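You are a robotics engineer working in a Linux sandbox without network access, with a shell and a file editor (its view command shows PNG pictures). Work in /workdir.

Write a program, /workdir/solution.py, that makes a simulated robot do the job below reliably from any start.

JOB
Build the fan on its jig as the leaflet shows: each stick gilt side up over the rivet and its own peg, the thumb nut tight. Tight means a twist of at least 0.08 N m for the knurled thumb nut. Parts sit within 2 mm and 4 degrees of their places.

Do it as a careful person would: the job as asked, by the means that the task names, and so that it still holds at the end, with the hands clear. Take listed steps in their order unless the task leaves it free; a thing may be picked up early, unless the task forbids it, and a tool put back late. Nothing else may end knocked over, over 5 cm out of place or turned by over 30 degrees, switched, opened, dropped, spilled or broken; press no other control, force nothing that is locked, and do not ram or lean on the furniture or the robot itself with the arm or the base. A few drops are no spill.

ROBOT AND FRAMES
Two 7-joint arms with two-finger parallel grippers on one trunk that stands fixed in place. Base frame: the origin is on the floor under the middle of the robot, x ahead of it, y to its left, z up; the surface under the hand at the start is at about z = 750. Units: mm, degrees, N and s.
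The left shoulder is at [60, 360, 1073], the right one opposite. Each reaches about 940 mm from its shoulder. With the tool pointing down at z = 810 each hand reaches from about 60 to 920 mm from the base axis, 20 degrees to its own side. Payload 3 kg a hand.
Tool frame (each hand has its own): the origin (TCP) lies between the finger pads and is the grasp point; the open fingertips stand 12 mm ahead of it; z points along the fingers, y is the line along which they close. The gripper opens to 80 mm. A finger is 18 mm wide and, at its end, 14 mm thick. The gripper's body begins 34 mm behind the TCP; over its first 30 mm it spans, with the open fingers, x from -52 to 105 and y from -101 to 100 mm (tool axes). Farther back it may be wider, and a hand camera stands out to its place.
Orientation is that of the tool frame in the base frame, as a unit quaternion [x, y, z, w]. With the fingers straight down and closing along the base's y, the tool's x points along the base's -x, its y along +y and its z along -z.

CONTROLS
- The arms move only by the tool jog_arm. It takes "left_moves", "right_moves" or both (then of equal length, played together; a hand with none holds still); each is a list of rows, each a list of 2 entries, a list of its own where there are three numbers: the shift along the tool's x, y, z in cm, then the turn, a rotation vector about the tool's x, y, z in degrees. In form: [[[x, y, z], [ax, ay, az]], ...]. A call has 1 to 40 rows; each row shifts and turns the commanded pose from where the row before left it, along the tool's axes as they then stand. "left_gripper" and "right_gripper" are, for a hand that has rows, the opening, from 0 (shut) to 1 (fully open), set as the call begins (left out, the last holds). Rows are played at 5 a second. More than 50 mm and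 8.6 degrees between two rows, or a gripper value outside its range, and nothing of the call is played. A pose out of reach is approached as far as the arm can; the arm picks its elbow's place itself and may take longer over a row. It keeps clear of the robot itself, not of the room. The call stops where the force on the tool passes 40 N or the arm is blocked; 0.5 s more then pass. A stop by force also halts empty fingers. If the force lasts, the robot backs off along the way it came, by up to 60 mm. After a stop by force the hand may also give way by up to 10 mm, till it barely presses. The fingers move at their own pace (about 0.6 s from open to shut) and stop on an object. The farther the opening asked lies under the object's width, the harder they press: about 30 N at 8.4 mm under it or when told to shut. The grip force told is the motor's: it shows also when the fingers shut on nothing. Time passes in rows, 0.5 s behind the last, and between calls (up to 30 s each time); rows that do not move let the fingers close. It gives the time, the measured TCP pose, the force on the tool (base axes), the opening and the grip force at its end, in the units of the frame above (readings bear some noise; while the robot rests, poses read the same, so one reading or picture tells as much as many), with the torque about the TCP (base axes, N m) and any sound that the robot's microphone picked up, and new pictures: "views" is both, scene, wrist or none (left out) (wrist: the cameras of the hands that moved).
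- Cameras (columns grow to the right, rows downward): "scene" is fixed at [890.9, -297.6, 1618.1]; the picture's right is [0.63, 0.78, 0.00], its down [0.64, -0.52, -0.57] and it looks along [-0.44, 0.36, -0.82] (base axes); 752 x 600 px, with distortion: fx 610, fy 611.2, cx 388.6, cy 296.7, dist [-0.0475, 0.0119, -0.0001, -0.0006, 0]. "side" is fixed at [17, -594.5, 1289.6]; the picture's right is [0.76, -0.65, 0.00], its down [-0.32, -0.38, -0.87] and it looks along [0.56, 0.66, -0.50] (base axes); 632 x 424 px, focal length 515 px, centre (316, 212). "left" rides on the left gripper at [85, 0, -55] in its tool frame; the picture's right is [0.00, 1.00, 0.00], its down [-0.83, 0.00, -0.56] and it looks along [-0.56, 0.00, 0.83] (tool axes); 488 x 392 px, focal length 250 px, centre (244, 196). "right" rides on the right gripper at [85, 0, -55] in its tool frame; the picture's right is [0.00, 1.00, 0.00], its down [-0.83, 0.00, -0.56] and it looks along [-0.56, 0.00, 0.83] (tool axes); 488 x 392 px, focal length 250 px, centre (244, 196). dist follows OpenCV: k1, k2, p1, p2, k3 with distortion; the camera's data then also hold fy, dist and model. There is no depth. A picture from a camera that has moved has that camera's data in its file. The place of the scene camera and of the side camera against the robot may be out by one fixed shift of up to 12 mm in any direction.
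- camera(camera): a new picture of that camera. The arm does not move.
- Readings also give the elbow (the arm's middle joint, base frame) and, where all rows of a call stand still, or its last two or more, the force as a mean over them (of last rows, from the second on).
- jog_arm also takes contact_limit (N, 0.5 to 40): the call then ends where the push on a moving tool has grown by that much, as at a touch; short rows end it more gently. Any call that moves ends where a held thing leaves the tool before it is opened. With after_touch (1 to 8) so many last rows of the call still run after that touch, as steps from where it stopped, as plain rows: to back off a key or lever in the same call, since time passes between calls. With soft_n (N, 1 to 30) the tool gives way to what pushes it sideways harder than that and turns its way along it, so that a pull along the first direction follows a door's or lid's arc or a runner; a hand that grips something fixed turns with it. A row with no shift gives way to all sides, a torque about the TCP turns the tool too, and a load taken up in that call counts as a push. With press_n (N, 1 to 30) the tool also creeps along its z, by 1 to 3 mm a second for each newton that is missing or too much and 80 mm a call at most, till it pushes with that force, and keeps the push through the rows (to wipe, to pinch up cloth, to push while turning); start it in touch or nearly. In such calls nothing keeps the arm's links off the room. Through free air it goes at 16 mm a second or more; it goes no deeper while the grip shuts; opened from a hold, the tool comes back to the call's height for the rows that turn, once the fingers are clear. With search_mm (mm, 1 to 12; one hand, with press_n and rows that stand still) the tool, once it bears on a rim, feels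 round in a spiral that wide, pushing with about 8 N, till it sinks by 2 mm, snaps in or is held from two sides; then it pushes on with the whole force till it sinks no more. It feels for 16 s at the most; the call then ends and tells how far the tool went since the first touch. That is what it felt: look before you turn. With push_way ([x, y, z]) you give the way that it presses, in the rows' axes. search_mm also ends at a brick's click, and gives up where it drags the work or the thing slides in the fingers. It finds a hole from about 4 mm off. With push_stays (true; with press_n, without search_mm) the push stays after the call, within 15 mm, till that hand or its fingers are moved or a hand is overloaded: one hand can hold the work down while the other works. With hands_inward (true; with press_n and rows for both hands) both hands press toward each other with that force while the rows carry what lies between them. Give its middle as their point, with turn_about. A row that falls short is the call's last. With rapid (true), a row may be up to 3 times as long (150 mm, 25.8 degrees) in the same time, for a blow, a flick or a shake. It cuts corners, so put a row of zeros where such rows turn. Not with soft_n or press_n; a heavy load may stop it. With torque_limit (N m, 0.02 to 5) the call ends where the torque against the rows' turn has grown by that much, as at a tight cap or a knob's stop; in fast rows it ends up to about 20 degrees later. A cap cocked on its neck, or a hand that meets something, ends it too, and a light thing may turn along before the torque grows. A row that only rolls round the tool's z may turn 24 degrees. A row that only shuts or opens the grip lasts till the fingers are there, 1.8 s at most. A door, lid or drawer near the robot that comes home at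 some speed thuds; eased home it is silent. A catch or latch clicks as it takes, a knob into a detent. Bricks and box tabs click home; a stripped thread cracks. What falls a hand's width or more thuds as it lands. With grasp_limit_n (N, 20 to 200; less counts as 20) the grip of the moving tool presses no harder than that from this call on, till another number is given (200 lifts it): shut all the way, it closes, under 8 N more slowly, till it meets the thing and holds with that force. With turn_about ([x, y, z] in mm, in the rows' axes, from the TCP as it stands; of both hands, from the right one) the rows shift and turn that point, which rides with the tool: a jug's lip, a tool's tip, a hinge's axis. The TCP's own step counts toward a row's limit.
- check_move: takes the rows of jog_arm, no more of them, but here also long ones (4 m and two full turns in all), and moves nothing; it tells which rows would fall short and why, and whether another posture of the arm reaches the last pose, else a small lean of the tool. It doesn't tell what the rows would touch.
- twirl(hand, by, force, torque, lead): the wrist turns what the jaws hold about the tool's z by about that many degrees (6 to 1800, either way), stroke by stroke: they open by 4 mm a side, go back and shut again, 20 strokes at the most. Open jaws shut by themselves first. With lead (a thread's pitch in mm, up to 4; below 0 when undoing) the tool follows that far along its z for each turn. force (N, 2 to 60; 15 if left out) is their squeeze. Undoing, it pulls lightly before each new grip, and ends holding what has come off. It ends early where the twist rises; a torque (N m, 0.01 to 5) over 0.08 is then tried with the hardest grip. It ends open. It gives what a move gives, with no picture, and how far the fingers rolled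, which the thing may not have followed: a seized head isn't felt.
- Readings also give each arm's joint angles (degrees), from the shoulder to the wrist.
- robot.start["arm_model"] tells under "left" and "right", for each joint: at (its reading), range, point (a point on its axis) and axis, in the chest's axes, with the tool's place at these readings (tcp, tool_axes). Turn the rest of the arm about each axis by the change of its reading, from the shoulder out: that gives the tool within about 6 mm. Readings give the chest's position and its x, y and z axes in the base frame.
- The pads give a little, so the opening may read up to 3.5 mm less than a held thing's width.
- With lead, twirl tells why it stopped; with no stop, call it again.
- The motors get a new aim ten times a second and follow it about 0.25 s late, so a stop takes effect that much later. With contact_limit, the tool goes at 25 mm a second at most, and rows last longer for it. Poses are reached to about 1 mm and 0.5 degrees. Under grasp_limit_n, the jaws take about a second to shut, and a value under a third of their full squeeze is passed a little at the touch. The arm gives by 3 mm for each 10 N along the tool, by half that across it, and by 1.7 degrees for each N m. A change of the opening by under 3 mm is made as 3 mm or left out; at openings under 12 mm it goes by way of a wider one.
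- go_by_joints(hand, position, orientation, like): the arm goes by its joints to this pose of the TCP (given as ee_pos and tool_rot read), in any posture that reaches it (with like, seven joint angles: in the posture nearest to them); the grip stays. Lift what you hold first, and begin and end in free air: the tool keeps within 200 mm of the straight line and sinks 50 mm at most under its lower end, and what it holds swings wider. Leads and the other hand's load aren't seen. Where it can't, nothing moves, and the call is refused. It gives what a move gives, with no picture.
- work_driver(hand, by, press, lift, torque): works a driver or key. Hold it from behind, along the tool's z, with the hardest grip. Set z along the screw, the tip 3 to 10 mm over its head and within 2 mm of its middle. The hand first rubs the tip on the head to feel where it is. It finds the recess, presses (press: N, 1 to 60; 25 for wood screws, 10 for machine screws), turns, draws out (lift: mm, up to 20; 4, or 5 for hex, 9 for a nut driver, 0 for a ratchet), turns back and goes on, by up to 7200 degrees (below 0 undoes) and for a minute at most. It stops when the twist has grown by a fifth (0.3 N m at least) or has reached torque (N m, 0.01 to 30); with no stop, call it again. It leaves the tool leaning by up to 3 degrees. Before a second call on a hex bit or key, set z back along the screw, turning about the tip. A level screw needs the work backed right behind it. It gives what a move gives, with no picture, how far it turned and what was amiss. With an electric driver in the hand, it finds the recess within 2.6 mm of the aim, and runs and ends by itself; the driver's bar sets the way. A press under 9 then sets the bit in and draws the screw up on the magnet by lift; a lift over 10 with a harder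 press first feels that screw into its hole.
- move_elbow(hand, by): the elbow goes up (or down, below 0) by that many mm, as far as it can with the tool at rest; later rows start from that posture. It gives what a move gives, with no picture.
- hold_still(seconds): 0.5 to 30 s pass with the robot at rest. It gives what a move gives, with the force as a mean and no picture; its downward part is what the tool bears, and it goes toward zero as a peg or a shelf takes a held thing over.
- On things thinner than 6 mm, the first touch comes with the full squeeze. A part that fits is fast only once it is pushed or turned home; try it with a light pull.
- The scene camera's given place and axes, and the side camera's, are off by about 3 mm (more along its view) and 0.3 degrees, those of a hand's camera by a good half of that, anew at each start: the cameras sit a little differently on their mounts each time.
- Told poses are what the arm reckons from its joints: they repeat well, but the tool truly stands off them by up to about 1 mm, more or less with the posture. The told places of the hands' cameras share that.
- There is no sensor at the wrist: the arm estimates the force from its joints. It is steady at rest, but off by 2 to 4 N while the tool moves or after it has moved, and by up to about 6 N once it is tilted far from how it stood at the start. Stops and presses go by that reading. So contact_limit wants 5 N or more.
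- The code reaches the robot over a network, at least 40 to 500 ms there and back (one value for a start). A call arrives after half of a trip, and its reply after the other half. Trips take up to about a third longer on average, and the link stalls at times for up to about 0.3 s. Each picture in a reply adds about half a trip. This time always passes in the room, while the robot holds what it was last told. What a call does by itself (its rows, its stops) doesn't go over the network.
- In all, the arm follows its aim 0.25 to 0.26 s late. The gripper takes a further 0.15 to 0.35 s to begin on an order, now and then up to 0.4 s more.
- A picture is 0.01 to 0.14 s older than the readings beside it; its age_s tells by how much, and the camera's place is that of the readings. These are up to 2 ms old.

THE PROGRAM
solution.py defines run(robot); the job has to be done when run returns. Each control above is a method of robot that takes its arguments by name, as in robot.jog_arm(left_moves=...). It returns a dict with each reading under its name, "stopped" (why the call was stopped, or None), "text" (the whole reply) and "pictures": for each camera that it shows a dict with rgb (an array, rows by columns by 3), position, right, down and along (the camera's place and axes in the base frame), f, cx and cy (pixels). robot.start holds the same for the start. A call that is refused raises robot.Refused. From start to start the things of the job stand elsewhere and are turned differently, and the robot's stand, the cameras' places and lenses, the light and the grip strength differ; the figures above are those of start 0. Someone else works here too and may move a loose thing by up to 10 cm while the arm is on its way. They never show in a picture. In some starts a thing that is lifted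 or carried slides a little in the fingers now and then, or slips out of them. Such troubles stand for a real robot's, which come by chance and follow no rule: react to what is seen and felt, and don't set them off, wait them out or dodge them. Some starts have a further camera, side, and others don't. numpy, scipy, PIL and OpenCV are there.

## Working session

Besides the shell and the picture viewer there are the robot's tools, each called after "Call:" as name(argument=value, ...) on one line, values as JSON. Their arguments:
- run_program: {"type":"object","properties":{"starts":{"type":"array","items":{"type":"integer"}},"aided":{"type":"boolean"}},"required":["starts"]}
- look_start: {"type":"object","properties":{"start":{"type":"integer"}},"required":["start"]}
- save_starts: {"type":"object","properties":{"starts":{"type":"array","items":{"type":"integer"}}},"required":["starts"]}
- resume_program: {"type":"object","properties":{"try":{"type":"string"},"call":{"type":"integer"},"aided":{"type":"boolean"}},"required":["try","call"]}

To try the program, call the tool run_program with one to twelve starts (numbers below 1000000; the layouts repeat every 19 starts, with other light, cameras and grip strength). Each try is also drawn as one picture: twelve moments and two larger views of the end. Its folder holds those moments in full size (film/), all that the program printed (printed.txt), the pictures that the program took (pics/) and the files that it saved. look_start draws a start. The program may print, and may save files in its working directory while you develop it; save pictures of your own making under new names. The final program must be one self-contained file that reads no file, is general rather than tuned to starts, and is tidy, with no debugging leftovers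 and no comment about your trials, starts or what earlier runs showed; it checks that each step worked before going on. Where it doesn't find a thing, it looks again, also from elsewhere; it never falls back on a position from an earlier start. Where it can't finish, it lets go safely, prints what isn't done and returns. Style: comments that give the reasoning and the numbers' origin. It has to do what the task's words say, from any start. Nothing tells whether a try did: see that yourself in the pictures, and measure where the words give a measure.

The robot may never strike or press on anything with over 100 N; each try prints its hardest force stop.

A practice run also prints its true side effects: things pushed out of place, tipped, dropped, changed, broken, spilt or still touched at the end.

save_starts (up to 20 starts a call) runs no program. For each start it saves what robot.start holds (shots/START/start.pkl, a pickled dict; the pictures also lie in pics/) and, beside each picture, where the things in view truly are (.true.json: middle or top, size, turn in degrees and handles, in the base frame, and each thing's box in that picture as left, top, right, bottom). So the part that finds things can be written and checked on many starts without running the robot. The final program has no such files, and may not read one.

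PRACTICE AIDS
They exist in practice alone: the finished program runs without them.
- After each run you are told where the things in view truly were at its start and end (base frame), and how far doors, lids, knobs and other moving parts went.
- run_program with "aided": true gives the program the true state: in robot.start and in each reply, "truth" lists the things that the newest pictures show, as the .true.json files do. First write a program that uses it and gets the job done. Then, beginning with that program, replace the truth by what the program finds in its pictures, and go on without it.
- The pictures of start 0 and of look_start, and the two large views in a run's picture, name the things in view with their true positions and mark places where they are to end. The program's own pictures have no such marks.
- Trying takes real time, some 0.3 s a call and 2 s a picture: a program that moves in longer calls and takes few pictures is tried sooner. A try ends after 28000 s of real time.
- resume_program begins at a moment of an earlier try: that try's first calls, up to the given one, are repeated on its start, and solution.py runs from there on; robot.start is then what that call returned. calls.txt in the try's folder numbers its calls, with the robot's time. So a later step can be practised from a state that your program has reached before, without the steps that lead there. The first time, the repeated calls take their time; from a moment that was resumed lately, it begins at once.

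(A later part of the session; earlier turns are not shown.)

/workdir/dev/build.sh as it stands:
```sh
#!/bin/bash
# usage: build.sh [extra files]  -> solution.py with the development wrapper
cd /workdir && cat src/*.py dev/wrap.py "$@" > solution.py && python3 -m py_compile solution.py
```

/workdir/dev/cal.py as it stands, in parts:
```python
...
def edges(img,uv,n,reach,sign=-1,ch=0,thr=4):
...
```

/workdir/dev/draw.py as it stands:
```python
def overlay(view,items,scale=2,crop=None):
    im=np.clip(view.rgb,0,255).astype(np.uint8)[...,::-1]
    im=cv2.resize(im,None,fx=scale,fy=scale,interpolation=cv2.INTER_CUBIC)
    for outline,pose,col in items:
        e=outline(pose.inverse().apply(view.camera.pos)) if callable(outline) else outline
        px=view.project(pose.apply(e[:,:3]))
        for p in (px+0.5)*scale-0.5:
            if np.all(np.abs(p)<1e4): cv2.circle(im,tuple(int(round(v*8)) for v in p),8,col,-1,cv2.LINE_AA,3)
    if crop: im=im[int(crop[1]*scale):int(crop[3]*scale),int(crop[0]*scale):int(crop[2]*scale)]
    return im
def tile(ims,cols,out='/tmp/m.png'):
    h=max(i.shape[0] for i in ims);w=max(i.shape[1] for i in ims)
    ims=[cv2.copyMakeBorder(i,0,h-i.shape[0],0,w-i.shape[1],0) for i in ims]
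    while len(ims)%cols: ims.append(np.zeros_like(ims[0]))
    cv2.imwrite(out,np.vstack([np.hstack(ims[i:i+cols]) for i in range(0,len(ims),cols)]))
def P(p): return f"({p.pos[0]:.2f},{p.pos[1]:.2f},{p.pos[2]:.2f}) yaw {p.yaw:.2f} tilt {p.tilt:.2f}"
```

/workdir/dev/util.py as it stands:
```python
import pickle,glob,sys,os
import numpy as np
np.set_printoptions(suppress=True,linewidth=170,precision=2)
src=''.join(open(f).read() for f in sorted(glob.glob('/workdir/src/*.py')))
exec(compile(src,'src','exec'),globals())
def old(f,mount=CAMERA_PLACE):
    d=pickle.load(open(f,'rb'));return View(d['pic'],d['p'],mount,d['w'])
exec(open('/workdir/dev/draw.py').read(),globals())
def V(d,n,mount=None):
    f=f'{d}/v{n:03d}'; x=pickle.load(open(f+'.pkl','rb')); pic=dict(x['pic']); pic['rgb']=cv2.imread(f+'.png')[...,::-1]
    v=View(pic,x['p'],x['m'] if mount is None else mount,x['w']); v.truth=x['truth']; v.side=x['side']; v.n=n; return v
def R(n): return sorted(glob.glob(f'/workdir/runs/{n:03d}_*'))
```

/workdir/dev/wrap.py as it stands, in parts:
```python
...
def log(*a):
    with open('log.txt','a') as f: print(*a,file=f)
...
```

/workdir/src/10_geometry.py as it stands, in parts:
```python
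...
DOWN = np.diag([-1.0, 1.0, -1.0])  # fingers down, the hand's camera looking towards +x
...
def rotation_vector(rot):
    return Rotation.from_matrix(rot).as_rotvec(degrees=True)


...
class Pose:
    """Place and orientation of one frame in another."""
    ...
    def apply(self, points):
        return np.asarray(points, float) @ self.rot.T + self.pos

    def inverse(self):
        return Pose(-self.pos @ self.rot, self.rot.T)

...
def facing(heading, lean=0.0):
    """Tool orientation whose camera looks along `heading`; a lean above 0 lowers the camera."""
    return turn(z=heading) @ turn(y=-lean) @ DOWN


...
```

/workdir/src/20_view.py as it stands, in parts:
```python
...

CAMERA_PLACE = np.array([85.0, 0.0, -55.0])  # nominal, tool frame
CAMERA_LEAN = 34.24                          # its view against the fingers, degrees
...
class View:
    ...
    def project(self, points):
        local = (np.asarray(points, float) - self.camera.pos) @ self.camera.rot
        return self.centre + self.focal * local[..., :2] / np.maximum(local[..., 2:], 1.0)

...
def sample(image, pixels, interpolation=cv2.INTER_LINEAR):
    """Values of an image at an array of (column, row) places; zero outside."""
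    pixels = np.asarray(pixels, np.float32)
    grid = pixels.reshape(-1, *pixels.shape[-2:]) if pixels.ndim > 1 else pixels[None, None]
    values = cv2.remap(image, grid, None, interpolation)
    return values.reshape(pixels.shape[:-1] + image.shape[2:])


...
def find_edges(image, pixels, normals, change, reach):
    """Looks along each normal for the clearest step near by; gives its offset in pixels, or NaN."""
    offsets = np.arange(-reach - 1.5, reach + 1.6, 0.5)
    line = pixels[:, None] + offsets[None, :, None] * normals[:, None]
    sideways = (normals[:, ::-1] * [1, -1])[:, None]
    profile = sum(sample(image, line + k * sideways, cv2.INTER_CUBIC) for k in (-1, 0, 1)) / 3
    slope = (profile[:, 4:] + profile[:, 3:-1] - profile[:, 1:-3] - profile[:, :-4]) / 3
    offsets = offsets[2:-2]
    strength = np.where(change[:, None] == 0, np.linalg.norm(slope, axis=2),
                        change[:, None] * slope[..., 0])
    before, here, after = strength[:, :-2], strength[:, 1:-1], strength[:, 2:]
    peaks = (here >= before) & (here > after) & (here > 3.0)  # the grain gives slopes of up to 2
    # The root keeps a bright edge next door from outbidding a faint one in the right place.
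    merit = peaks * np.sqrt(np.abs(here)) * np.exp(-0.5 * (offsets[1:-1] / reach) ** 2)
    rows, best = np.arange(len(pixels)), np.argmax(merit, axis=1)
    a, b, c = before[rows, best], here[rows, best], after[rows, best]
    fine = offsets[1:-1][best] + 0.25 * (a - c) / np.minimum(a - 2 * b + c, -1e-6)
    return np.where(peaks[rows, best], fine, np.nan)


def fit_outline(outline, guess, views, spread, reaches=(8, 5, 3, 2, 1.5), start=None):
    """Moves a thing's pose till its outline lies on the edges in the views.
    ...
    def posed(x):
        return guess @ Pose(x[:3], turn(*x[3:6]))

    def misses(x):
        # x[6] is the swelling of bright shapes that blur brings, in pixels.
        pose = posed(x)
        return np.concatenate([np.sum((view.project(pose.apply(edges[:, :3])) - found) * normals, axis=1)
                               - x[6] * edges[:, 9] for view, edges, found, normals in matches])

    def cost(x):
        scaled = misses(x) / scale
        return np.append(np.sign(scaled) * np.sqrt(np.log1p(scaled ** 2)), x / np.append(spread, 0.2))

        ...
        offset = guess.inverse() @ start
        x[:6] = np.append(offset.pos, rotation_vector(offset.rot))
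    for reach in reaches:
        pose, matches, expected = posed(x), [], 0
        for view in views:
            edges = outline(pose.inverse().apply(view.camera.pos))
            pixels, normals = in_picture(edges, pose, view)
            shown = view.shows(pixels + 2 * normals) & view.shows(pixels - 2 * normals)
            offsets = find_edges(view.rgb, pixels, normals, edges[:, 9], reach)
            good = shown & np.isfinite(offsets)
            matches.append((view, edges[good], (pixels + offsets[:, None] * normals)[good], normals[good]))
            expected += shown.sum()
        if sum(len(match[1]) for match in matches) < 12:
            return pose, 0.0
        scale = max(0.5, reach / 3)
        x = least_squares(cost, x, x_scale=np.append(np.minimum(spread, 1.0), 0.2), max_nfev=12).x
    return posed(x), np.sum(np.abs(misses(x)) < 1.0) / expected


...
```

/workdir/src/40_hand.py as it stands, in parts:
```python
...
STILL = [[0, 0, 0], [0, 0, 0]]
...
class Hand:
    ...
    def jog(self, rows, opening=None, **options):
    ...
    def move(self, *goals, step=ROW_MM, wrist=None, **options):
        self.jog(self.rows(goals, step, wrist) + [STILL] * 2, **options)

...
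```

View /tmp/m.png

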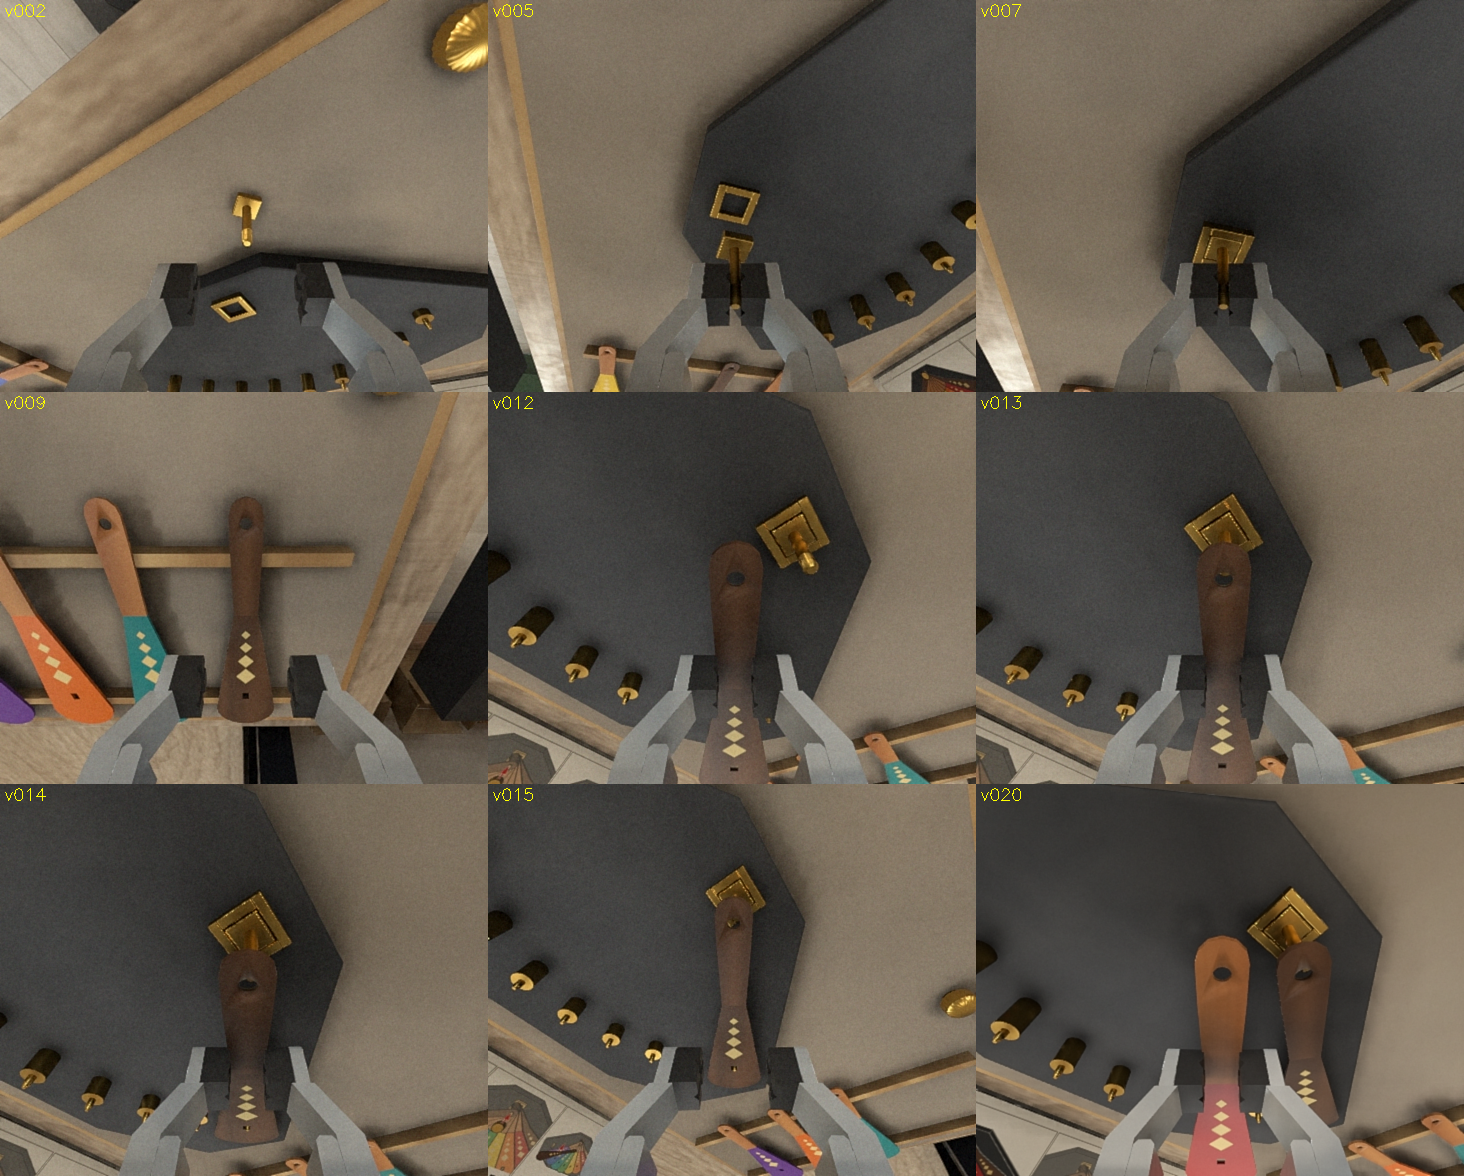

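```bash
cd /workdir && cat > /tmp/t.py <<'EOF'
exec(open('/workdir/dev/util.py').read())
d=R(8)[0]; ims=[]
for n in (12,13,14,15,21,22,23,27,28,29,30):
    v=V(d,n); v.rgb=v.rgb*1.5
    x,y=v.project(np.array((413.3,50.5,804.))).astype(int)
    im=overlay(v,[],4,(x-40,y-45,x+40,y+35)); cv2.putText(im,str(n),(4,16),0,.6,(0,255,255),1); ims.append(im)
tile(ims,4)
EOF
python3 /tmp/t.py
```

```text
(no output)
```

View /tmp/m.png

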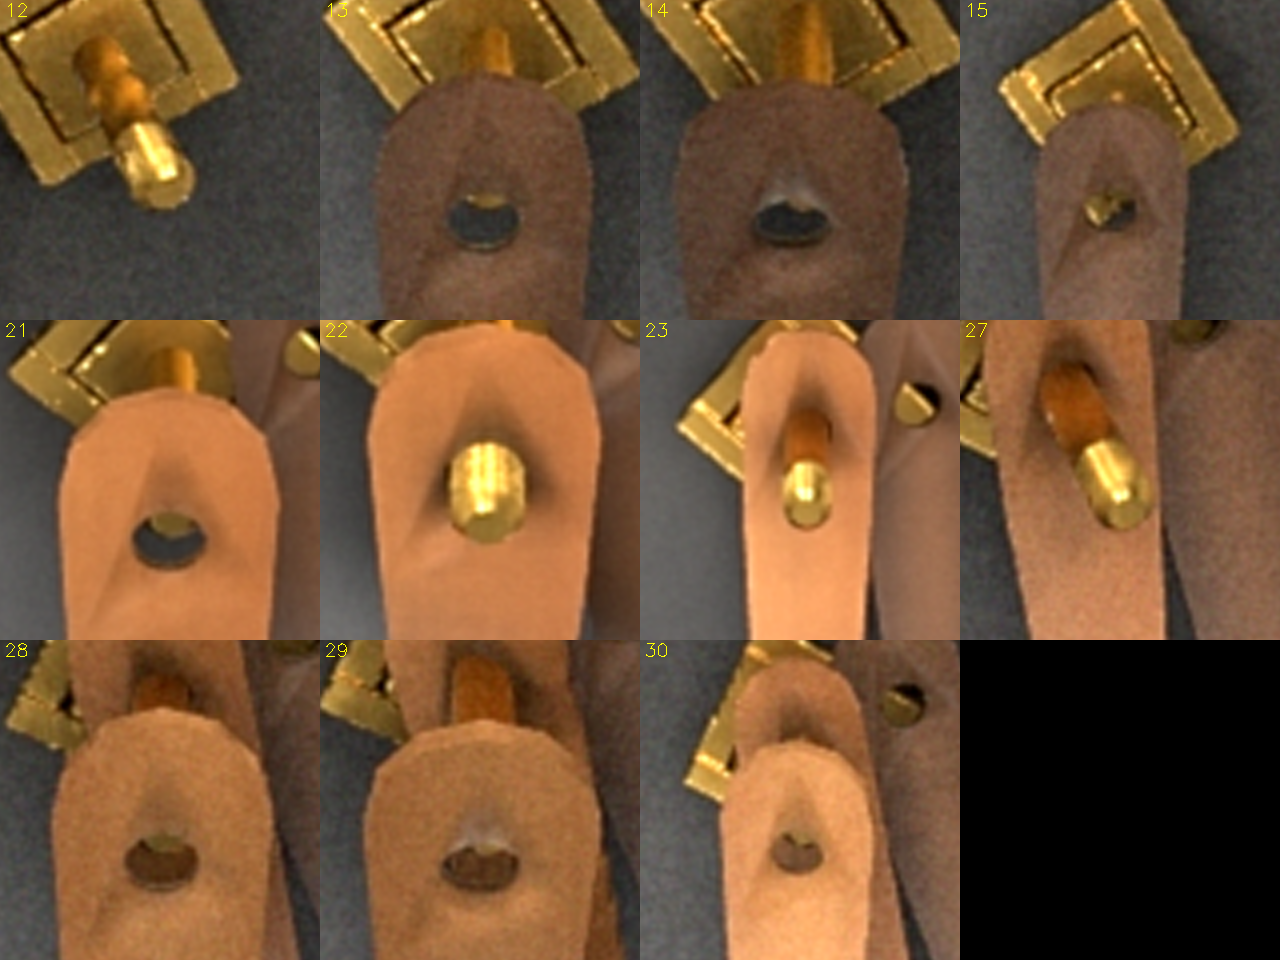

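```bash
cd /workdir && cat > dev/x2.py <<'EOF'
def run(robot):
    global log
    L,Rr=Hand(robot,'left'),Hand(robot,'right')
    Hand.note=_note
    H=L
    H.move(Pose((450,100,880),facing(0)),wrist=-45); H.jog([STILL]*5)
    def series(name,calls):
        p0=H.pose; out=[]
        for rows,kw in calls:
            H.jog(rows,**kw); c=p0.inverse()@H.pose; out.append(np.r_[c.pos,rotation_vector(c.rot)])
        log(name); log(np.array(out).T)
    def r(x=0,y=0,z=0,a=0,b=0,c=0): return [[x/10,y/10,z/10],[a,b,c]]
    S=[STILL]*2
    series('z +-3',[([r(z=3*s)]+S,{}) for s in (1,-1)*8])
    series('z 1 down',[([r(z=1)]+S,{}) for s in range(14)])
    series('z -1',[([r(z=-1)]+S,{}) for s in range(14)])
    series('x .01',[([r(x=.01*s)]+S,{}) for s in (1,-1)*4])
    series('x .2',[([r(x=.2)]+S,{}) for s in range(16)])
    series('y .2',[([r(y=.2)]+S,{}) for s in range(16)])
    series('x +-1',[([r(x=s)]+S,{}) for s in (1,-1)*8])
    series('yaw .5',[([r(c=.5*s)]+S,{}) for s in (1,1,1,-1,-1,-1)*2])
    series('pitch .5',[([r(b=.5*s)]+S,{}) for s in (1,1,1,-1,-1,-1)*2])
    series('z contact',[([r(z=1*s)]*3+S,dict(contact_limit=7)) for s in (1,-1)*6])
    series('press',[([STILL],dict(press_n=2,push_way=[0,0,s])) for s in (1,-1)*6])
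    series('soft z',[([r(z=1*s)]*3+S,dict(soft_n=3)) for s in (1,-1)*6])
    series('turn_about',[([r(b=.5*s)]+S,dict(turn_about=[0,0,-30])) for s in (1,1,1,-1,-1,-1)*2])
EOF
dev/build.sh dev/x2.py
```

```text
(no output)
```

Call:
run_program(starts=[3], aided=true)

```text
start 3: the program ran to its end; ended at 213 s after 174 calls; force stops 0; side effects: none; picture: runs/009_start3/film.png
truly, at the start (base frame, mm): fan jig middle [493.0, 50.0, 780.0], turned -90.0 degrees; fan rivet middle [350.0, 96.0, 775.0], turned -46.0 degrees; fan guard stick middle [373.0, 347.0, 770.0], turned 90.0 degrees; red fan stick middle [538.0, -246.0, 770.0], turned -90.0 degrees; orange fan stick middle [503.0, 347.0, 770.0], turned 90.0 degrees; yellow fan stick middle [343.0, -246.0, 770.0], turned -90.0 degrees; green fan stick middle [603.0, -246.0, 770.0], turned -90.0 degrees; teal fan stick middle [438.0, 347.0, 770.0], turned 90.0 degrees; blue fan stick middle [408.0, -246.0, 770.0], turned -90.0 degrees; purple fan stick middle [568.0, 347.0, 770.0], turned 90.0 degrees; fan guard stick middle [473.0, -246.0, 770.0], turned -90.0 degrees; knurled thumb nut middle [321.0, 207.0, 766.0], turned 154.0 degrees; fan leaflet middle [782.0, 14.0, 883.0], turned -93.0 degrees; fan kit board middle [468.0, 50.0, 759.0], turned -90.0 degrees
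truly, at the end (base frame, mm): fan jig middle [493.0, 50.0, 780.0], turned -90.0 degrees; fan rivet middle [350.0, 96.0, 775.0], turned -46.0 degrees; fan guard stick middle [373.0, 347.0, 770.0], turned 90.0 degrees; red fan stick middle [538.0, -246.0, 770.0], turned -90.0 degrees; orange fan stick middle [503.0, 347.0, 770.0], turned 90.0 degrees; yellow fan stick middle [343.0, -246.0, 770.0], turned -90.0 degrees; green fan stick middle [603.0, -246.0, 770.0], turned -90.0 degrees; teal fan stick middle [438.0, 347.0, 770.0], turned 90.0 degrees; blue fan stick middle [408.0, -246.0, 770.0], turned -90.0 degrees; purple fan stick middle [568.0, 347.0, 770.0], turned 90.0 degrees; fan guard stick middle [473.0, -246.0, 770.0], turned -90.0 degrees; knurled thumb nut middle [321.0, 207.0, 766.0], turned 154.0 degrees; fan kit board middle [468.0, 50.0, 759.0], turned -90.0 degrees; fan leaflet middle [782.0, 14.0, 883.0], turned -93.0 degrees
```

```bash
cd /workdir && python3 - <<'EOF'
import re
for l in open('runs/009_start3/log.txt'):
    l=l.rstrip()
    if '[' in l and 't=' not in l:
        print(' '.join(f'{float(x):5.1f}' for x in re.findall(r'-?\d+\.\d*',l)))
    else: print(l[:80])
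EOF
```

```text
    l t=0.0 [ 619.3  293.9 1082.9] h 0.0 sw [0. 0.] w 79.9 gf 0.1 f [0. 0. 0.] q
    r t=0.0 [ 550.1 -266.2  997.9] h 0.1 sw [0. 0.] w 79.9 gf 0.1 f [0. 0. 0.] q
z +-3
  0.1   0.0   0.2   0.0   0.3   0.1   0.1   0.0   0.4   0.1   0.2  -0.1   0.4   0.3   0.4   0.4
  0.0  -0.1  -0.1  -0.1  -0.2  -0.3   0.0  -0.1  -0.3  -0.2  -0.1  -0.3  -0.3  -0.3  -0.2  -0.2
  2.7  -0.3   2.9  -0.3   2.7  -0.2   2.7  -0.4   2.6  -0.3   2.4  -0.2   2.5  -0.3   2.5  -0.6
  0.0   0.0   0.0   0.0   0.0   0.0   0.0   0.0   0.0   0.0   0.0   0.0   0.0   0.0   0.0   0.0
  0.0   0.0   0.0   0.0   0.0   0.0   0.0   0.0   0.0   0.0   0.0   0.0   0.0   0.0   0.0   0.0
  0.0   0.0   0.0   0.0   0.0   0.0   0.0   0.0   0.0   0.0   0.0   0.0   0.0   0.0   0.0   0.0
z 1 down
 -0.2   0.0  -0.2  -0.2  -0.1  -0.1   0.0   0.1   0.0   0.0  -0.3   0.0  -0.1  -0.3
 -0.1   0.0  -0.2  -0.1  -0.1   0.2   0.0  -0.1  -0.1  -0.2  -0.1   0.0   0.0   0.0
  1.2   2.0   3.1   3.8   5.0   5.9   7.1   7.9   9.0  10.1  11.1  12.0  13.1  14.4
  0.0   0.0   0.0   0.0   0.0   0.0   0.0   0.0   0.0   0.0   0.0   0.0   0.0   0.0
  0.0   0.0   0.0   0.0   0.0   0.0   0.0   0.0   0.0   0.0   0.0   0.0   0.0   0.0
  0.0   0.0   0.0   0.0   0.0   0.0   0.0   0.0   0.0   0.0   0.0   0.0   0.0   0.0
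z -1
 -0.1   0.0   0.1   0.0   0.1   0.0   0.2   0.1   0.0   0.1   0.1   0.3   0.1   0.4
 -0.1   0.2   0.1   0.1  -0.1   0.0   0.1  -0.1   0.0  -0.1   0.0  -0.2   0.0  -0.1
 -0.9  -1.9  -3.0  -4.0  -5.1  -6.0  -7.0  -7.7  -8.9  -9.9 -10.9 -11.8 -12.9 -13.9
  0.0   0.0   0.0   0.0   0.0   0.0   0.0   0.0   0.0   0.0   0.0   0.0   0.0   0.0
  0.0   0.0   0.0   0.0   0.0   0.0   0.0   0.0   0.0   0.0   0.0   0.0   0.0   0.0
  0.0   0.0   0.0   0.0   0.0   0.0   0.0   0.0   0.0   0.0   0.0   0.0   0.0   0.0
x .01
  0.0   0.0   0.0   0.0   0.0   0.0   0.0   0.0
  0.0   0.0   0.0   0.0   0.0   0.0   0.0   0.0
  0.0   0.0   0.0   0.0   0.0   0.0   0.0   0.0
  0.0   0.0   0.0   0.0   0.0   0.0   0.0   0.0
  0.0   0.0   0.0   0.0   0.0   0.0   0.0   0.0
  0.0   0.0   0.0   0.0   0.0   0.0   0.0   0.0
x .2
  0.0   0.0   0.0   0.0   0.0   0.6   0.6   0.6   1.0   1.1   1.1   2.2   2.3   2.3   2.3   2.3
  0.0   0.0   0.0   0.0   0.0  -0.3  -0.3  -0.3   0.4   0.4   0.5   0.1   0.1   0.1   0.1   0.1
  0.0   0.0   0.0   0.0   0.0  -0.1   0.0   0.0   0.1   0.1   0.1   0.1   0.2   0.2   0.2   0.2
  0.0   0.0   0.0   0.0   0.0   0.0   0.0   0.0   0.0   0.0   0.0   0.0   0.0   0.0   0.0   0.0
  0.0   0.0   0.0   0.0   0.0   0.0   0.0   0.0   0.0   0.0   0.0   0.0   0.0   0.0   0.0   0.0
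  0.0   0.0   0.0   0.0   0.0   0.0   0.0   0.0   0.0   0.0   0.0   0.0   0.0   0.0   0.0   0.0
y .2
  0.0   0.3   0.3   0.3   0.3   0.3   0.3   0.7   0.7   0.7   0.7   0.7   0.3   0.3   0.3   0.4
  0.0   0.9   0.9   0.9   0.9   0.9   0.9   1.6   1.7   1.7   1.7   1.7   3.2   3.2   3.2   3.2
  0.0  -0.4  -0.3  -0.3  -0.3  -0.3  -0.3  -0.2  -0.1  -0.1  -0.1  -0.1  -0.2  -0.1  -0.2  -0.1
  0.0   0.0   0.0   0.0   0.0   0.0   0.0   0.0   0.0   0.0   0.0   0.0   0.0   0.0   0.0   0.0
  0.0   0.0   0.0   0.0   0.0   0.0   0.0   0.0   0.0   0.0   0.0   0.0   0.0   0.0   0.0   0.0
  0.0   0.0   0.0   0.0   0.0   0.0   0.0   0.0   0.0   0.0   0.0   0.0   0.0   0.0   0.0   0.0
x +-1
  1.1   0.0   1.3  -0.1   1.4  -0.1   1.3  -0.1   1.5   0.0   1.2   0.1   1.5  -0.1   1.2  -0.2
  0.3   0.0   0.2  -0.2   0.2  -0.1   0.4  -0.2   0.3  -0.4   0.3  -0.2   0.5  -0.3   0.3  -0.3
 -0.1  -0.1  -0.1   0.1   0.0  -0.2   0.0  -0.2  -0.1  -0.2  -0.2  -0.1  -0.2  -0.1  -0.3  -0.2
  0.0   0.0   0.0   0.0   0.0   0.0   0.0   0.0   0.0   0.0   0.0   0.0   0.0   0.0   0.0   0.0
  0.0   0.0   0.0   0.0   0.0   0.0   0.0   0.0   0.0   0.0   0.0   0.0   0.0   0.0   0.0   0.0
  0.0   0.0   0.0   0.0   0.0   0.0   0.0   0.0   0.0   0.0   0.0   0.0   0.0   0.0   0.0   0.0
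yaw .5
  0.0   0.0   0.0   0.0   0.0   0.0   0.0   0.0   0.0   0.0   0.0   0.0
  0.0   0.0   0.0   0.0   0.0   0.0  -0.1  -0.1  -0.1  -0.1  -0.1  -0.1
  0.0   0.0   0.0   0.0   0.0   0.0   0.0   0.0   0.0   0.0   0.0  -0.1
  0.0   0.0   0.0   0.0   0.0   0.0   0.0   0.0   0.0   0.0   0.0   0.0
  0.0   0.0   0.0   0.0   0.0   0.0   0.0   0.0   0.0   0.0   0.0   0.0
  0.5   1.0   1.5   1.0   0.5   0.0   0.5   1.0   1.5   1.0   0.5   0.0
pitch .5
 -0.1  -0.2   0.2   0.3   0.1   0.3   0.2   0.1   0.0   0.0   0.2   0.3
  0.0   0.0   0.4   0.4   0.3   0.2   0.2   0.2   0.2   0.1   0.1   0.1
  0.0   0.0   0.1   0.1   0.1   0.1   0.1   0.1   0.1   0.1   0.1   0.0
  0.2   0.0   0.2   0.0   0.2   0.0   0.2   0.0   0.2   0.0  -0.2   0.0
  0.5   1.1   1.6   1.1   0.5   0.0   0.5   1.0   1.6   1.1   0.7   0.0
  0.0   0.0   0.0   0.0   0.0   0.0   0.0   0.0   0.0   0.0   0.0   0.0
z contact
  0.1   0.2  -0.1   0.3  -0.2  -0.3  -0.1  -0.2  -0.2  -0.2  -0.2   0.0
 -0.2   0.0   0.0   0.0   0.1   0.0   0.0  -0.1  -0.1   0.2   0.0   0.1
  2.4   0.3   2.4   0.3   3.2   0.1   2.9   0.5   2.5   0.3   2.4   0.2
  0.0   0.0   0.0   0.0   0.0   0.0   0.0   0.0   0.0   0.0   0.0   0.0
  0.0   0.0   0.0   0.0   0.0   0.0   0.0   0.0   0.0   0.0   0.0   0.0
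  0.0   0.0   0.0   0.0   0.0   0.0   0.0   0.0   0.0   0.0   0.0   0.0
press
 -0.4  -0.1  -0.1  -0.1  -0.1  -0.1  -0.3  -0.1  -0.1  -0.1  -0.1  -0.1
 -0.2  -0.3  -0.1  -0.4  -0.2  -0.3  -0.4   0.1   0.0   0.0   0.0   0.0
  1.2   0.1   1.0   0.0   1.0   0.0   1.2   0.8   0.8   0.8   0.8   0.8
  0.0   0.0   0.0   0.0   0.0   0.0   0.0   0.0   0.0   0.0   0.0   0.0
  0.0   0.0   0.0   0.0   0.0   0.0   0.0   0.0   0.0   0.0   0.0   0.0
  0.0   0.0   0.0   0.0   0.0   0.0   0.0   0.0   0.0   0.0   0.0   0.0
soft z
  0.1  -0.1   0.1   0.0   0.2   0.0  -0.1   0.0  -0.1   0.0   0.3   0.4
 -0.1   0.1   0.1   0.2   0.0  -0.1   0.0   0.0   0.0   0.1   0.2  -0.1
  2.5  -1.0   2.4  -0.3   2.7  -0.6   2.2  -0.2   2.9  -0.7   2.3  -0.4
  0.0   0.0   0.0   0.0   0.0   0.0   0.0   0.0   0.0   0.0   0.0   0.0
  0.0   0.0   0.0   0.0   0.0   0.0   0.0   0.0   0.0   0.0   0.0   0.0
  0.0   0.0   0.0   0.0   0.0   0.0   0.0   0.0   0.0   0.0   0.0   0.0
turn_about
  0.0   0.3   0.2   0.2   0.3   0.4   0.3   0.2   0.2   0.2   0.2   0.3
  0.0   0.4   0.4   0.4   0.3   0.2   0.2   0.2   0.2   0.2   0.1   0.1
  0.0   0.0  -0.1  -0.1  -0.2  -0.2  -0.2  -0.2  -0.2  -0.2  -0.3  -0.3
  0.3   0.0   0.0   0.0   0.2   0.0   0.3   0.1   0.1   0.1   0.3   0.1
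  0.5   1.1   1.1   1.1   0.5   0.0   0.5   1.1   1.1   1.1   0.5   0.0
  0.0   0.0   0.0   0.0   0.0   0.0   0.0   0.0   0.0   0.0   0.0   0.1
```

```bash
cd /workdir && python3 - <<'EOF'
s=open('src/20_view.py').read()
s=s.replace('''    """Looks along each normal for the clearest step near by; gives its offset in pixels, or NaN."""''','''    """Looks along each normal for the clearest step near by.

    Gives its offset in pixels (NaN for none) and its contrast, above 0 where the outside is brighter.
    """''')
s=s.replace('''    return np.where(peaks[rows, best], fine, np.nan)
''','''    inside, outside = (profile[rows, best + k].mean(axis=1) + 10 for k in (0, 6))
    return np.where(peaks[rows, best], fine, np.nan), (outside - inside) / (outside + inside)
''')
s=s.replace('''- x[6] * edges[:, 9] for view, edges, found, normals in matches])''','''- x[6] * contrast for view, edges, found, normals, contrast in matches])''')
s=s.replace('''            offsets = find_edges(view.rgb, pixels, normals, edges[:, 9], reach)''','''            offsets, contrast = find_edges(view.rgb, pixels, normals, edges[:, 9], reach)''')
s=s.replace('''            matches.append((view, edges[good], (pixels + offsets[:, None] * normals)[good], normals[good]))''','''            found = pixels + offsets[:, None] * normals
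            matches.append((view, edges[good], found[good], normals[good], contrast[good]))''')
s=s.replace("np.append(spread, 0.2))","np.append(spread, SW))").replace("    return posed(x), np.sum(","    DBG['x'],DBG['m'],DBG['r']=x,matches,misses(x)\n    return posed(x), np.sum(")
s=s.replace("CAMERA_PLACE =","SW=0.5;DBG={}\nCAMERA_PLACE =")
open('src/20_view.py','w').write(s)
EOF
cat > /tmp/t.py <<'EOF'
exec(open('/workdir/dev/util.py').read())
d=R(8)[0]; ims=[]
g=Pose((44,0,7),DOWN).inverse()
for n in (10,11,12,13,18,19,20,21,25,26,27,28):
    v=V(d,n)
    p,s=fit_outline(stick_outline,v.tool@g,[v],(2,2,2,2,2,2)); h=v.tool.inverse()@p
    print(n,h.pos,h.apply((44,0,0)),rotation_vector(DOWN@h.rot),round(s,2),'swell',DBG['x'][6].round(2),'rms',np.median(np.abs(DBG['r'])).round(2))
    if n in (12,19,20,27):
        im=overlay(v,[],4,(190,130,300,392))
        _,e,f,nn,c=DBG['m'][0]
        for q,k,r in zip(f,nn,DBG['r']):
            a=(q+0.5-(190,130))*4-0.5;b=a-k*r*30
            cv2.line(im,tuple(int(x) for x in a),tuple(int(x) for x in b),(0,255,0),1); cv2.circle(im,tuple(int(x) for x in a),1,(255,255,255),-1)
        ims.append(im)
tile(ims,4)
EOF
python3 /tmp/t.py
```

```text
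10 [44.58  0.26  7.48] [0.58 0.22 7.61] [-0.36  0.17 -0.05] 0.96 swell 0.12 rms 0.21
11 [44.4  -0.03  7.36] [0.4  0.02 7.52] [-0.33  0.2   0.07] 0.97 swell 0.1 rms 0.15
12 [44.54 -0.02  7.11] [ 0.54 -0.01  7.36] [0.48 0.31 0.01] 0.94 swell -0.1 rms 0.19
13 [44.59  0.01  6.57] [0.6  0.03 7.48] [-0.17  1.18  0.03] 0.96 swell -0.12 rms 0.17
18 [44.02 -0.12  6.8 ] [ 0.02 -0.17  7.31] [ 0.37  0.67 -0.07] 0.95 swell 0.31 rms 0.18
19 [44.33  0.01  6.92] [ 0.33 -0.09  7.28] [ 0.53  0.47 -0.14] 0.94 swell 0.02 rms 0.16
20 [44.91 -0.    6.31] [ 0.92 -0.07  6.82] [ 0.18  0.67 -0.08] 0.95 swell 0.08 rms 0.2
21 [44.86 -0.01  6.36] [ 0.86 -0.06  6.86] [ 0.09  0.66 -0.06] 0.96 swell 0.17 rms 0.26
25 [44.11  0.73  7.07] [0.11 0.78 7.58] [-0.19  0.66  0.07] 0.96 swell 0.34 rms 0.2
26 [44.63 -0.2   6.77] [0.63 0.03 7.24] [-0.34  0.61  0.3 ] 0.96 swell -0.04 rms 0.19
27 [44.96 -0.17  6.3 ] [0.97 0.   6.91] [0.18 0.8  0.23] 0.96 swell 0.15 rms 0.24
28 [44.83 -0.17  6.41] [ 0.84 -0.01  7.04] [-0.15  0.82  0.2 ] 0.99 swell -0.12 rms 0.21
```

View /tmp/m.png

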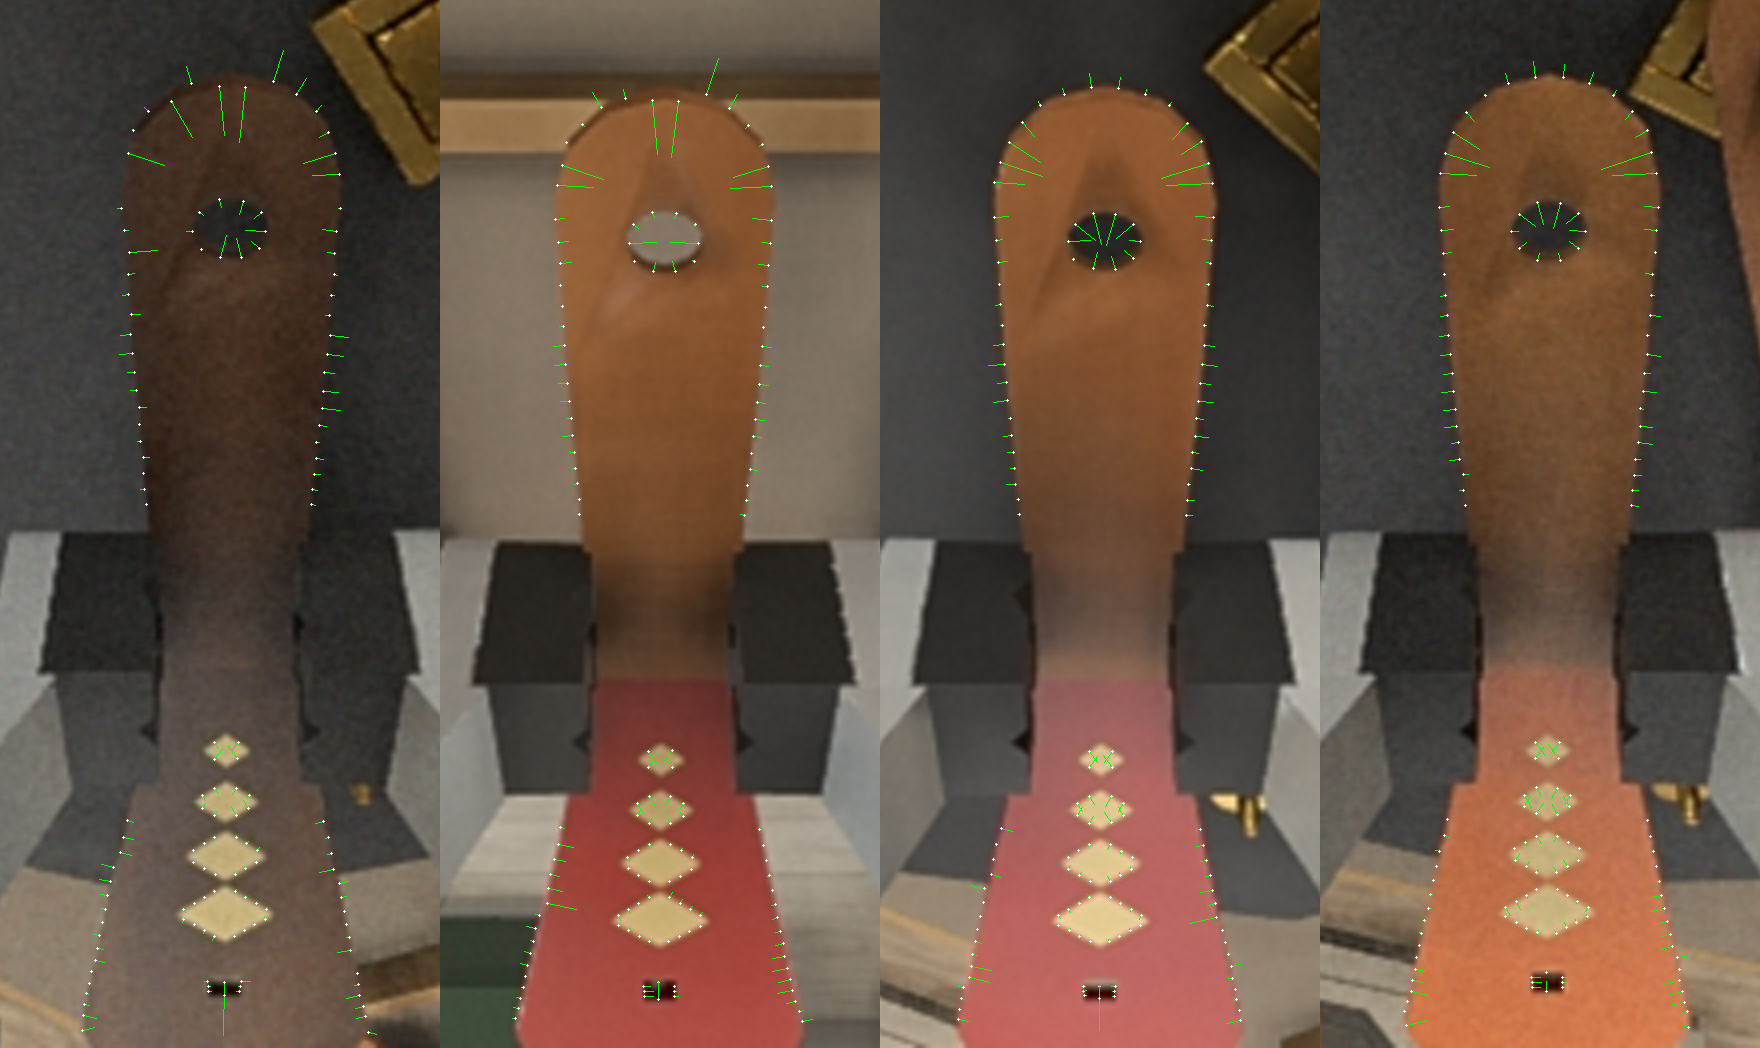

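```bash
cd /workdir && cat > /tmp/t.py <<'EOF'
exec(open('/workdir/dev/util.py').read())
d=R(8)[0]; ims=[]
g=Pose((44,0,7),DOWN).inverse()
k=24
for n in (19,20,27):
    v=V(d,n)
    p,s=fit_outline(stick_outline,v.tool@g,[v],(2,2,2,2,2,2))
    X,Y=np.meshgrid(np.arange(-15,12,1/k),np.arange(-11,11,1/k))
    im=sample(v.rgb,v.project(p.apply(np.dstack([X,Y,0*X]))),cv2.INTER_CUBIC)
    im=np.clip(im*1.4,0,255).astype(np.uint8)[...,::-1].copy()
    for x in range(-14,12,2):
        for y in range(-10,11,2): cv2.circle(im,(int((x+15)*k),int((y+11)*k)),2 if x and y else 3,(0,255,0) if x and y else (255,0,0),-1)
    ims.append(im)
tile(ims,3)
EOF
python3 /tmp/t.py
```

```text
(no output)
```

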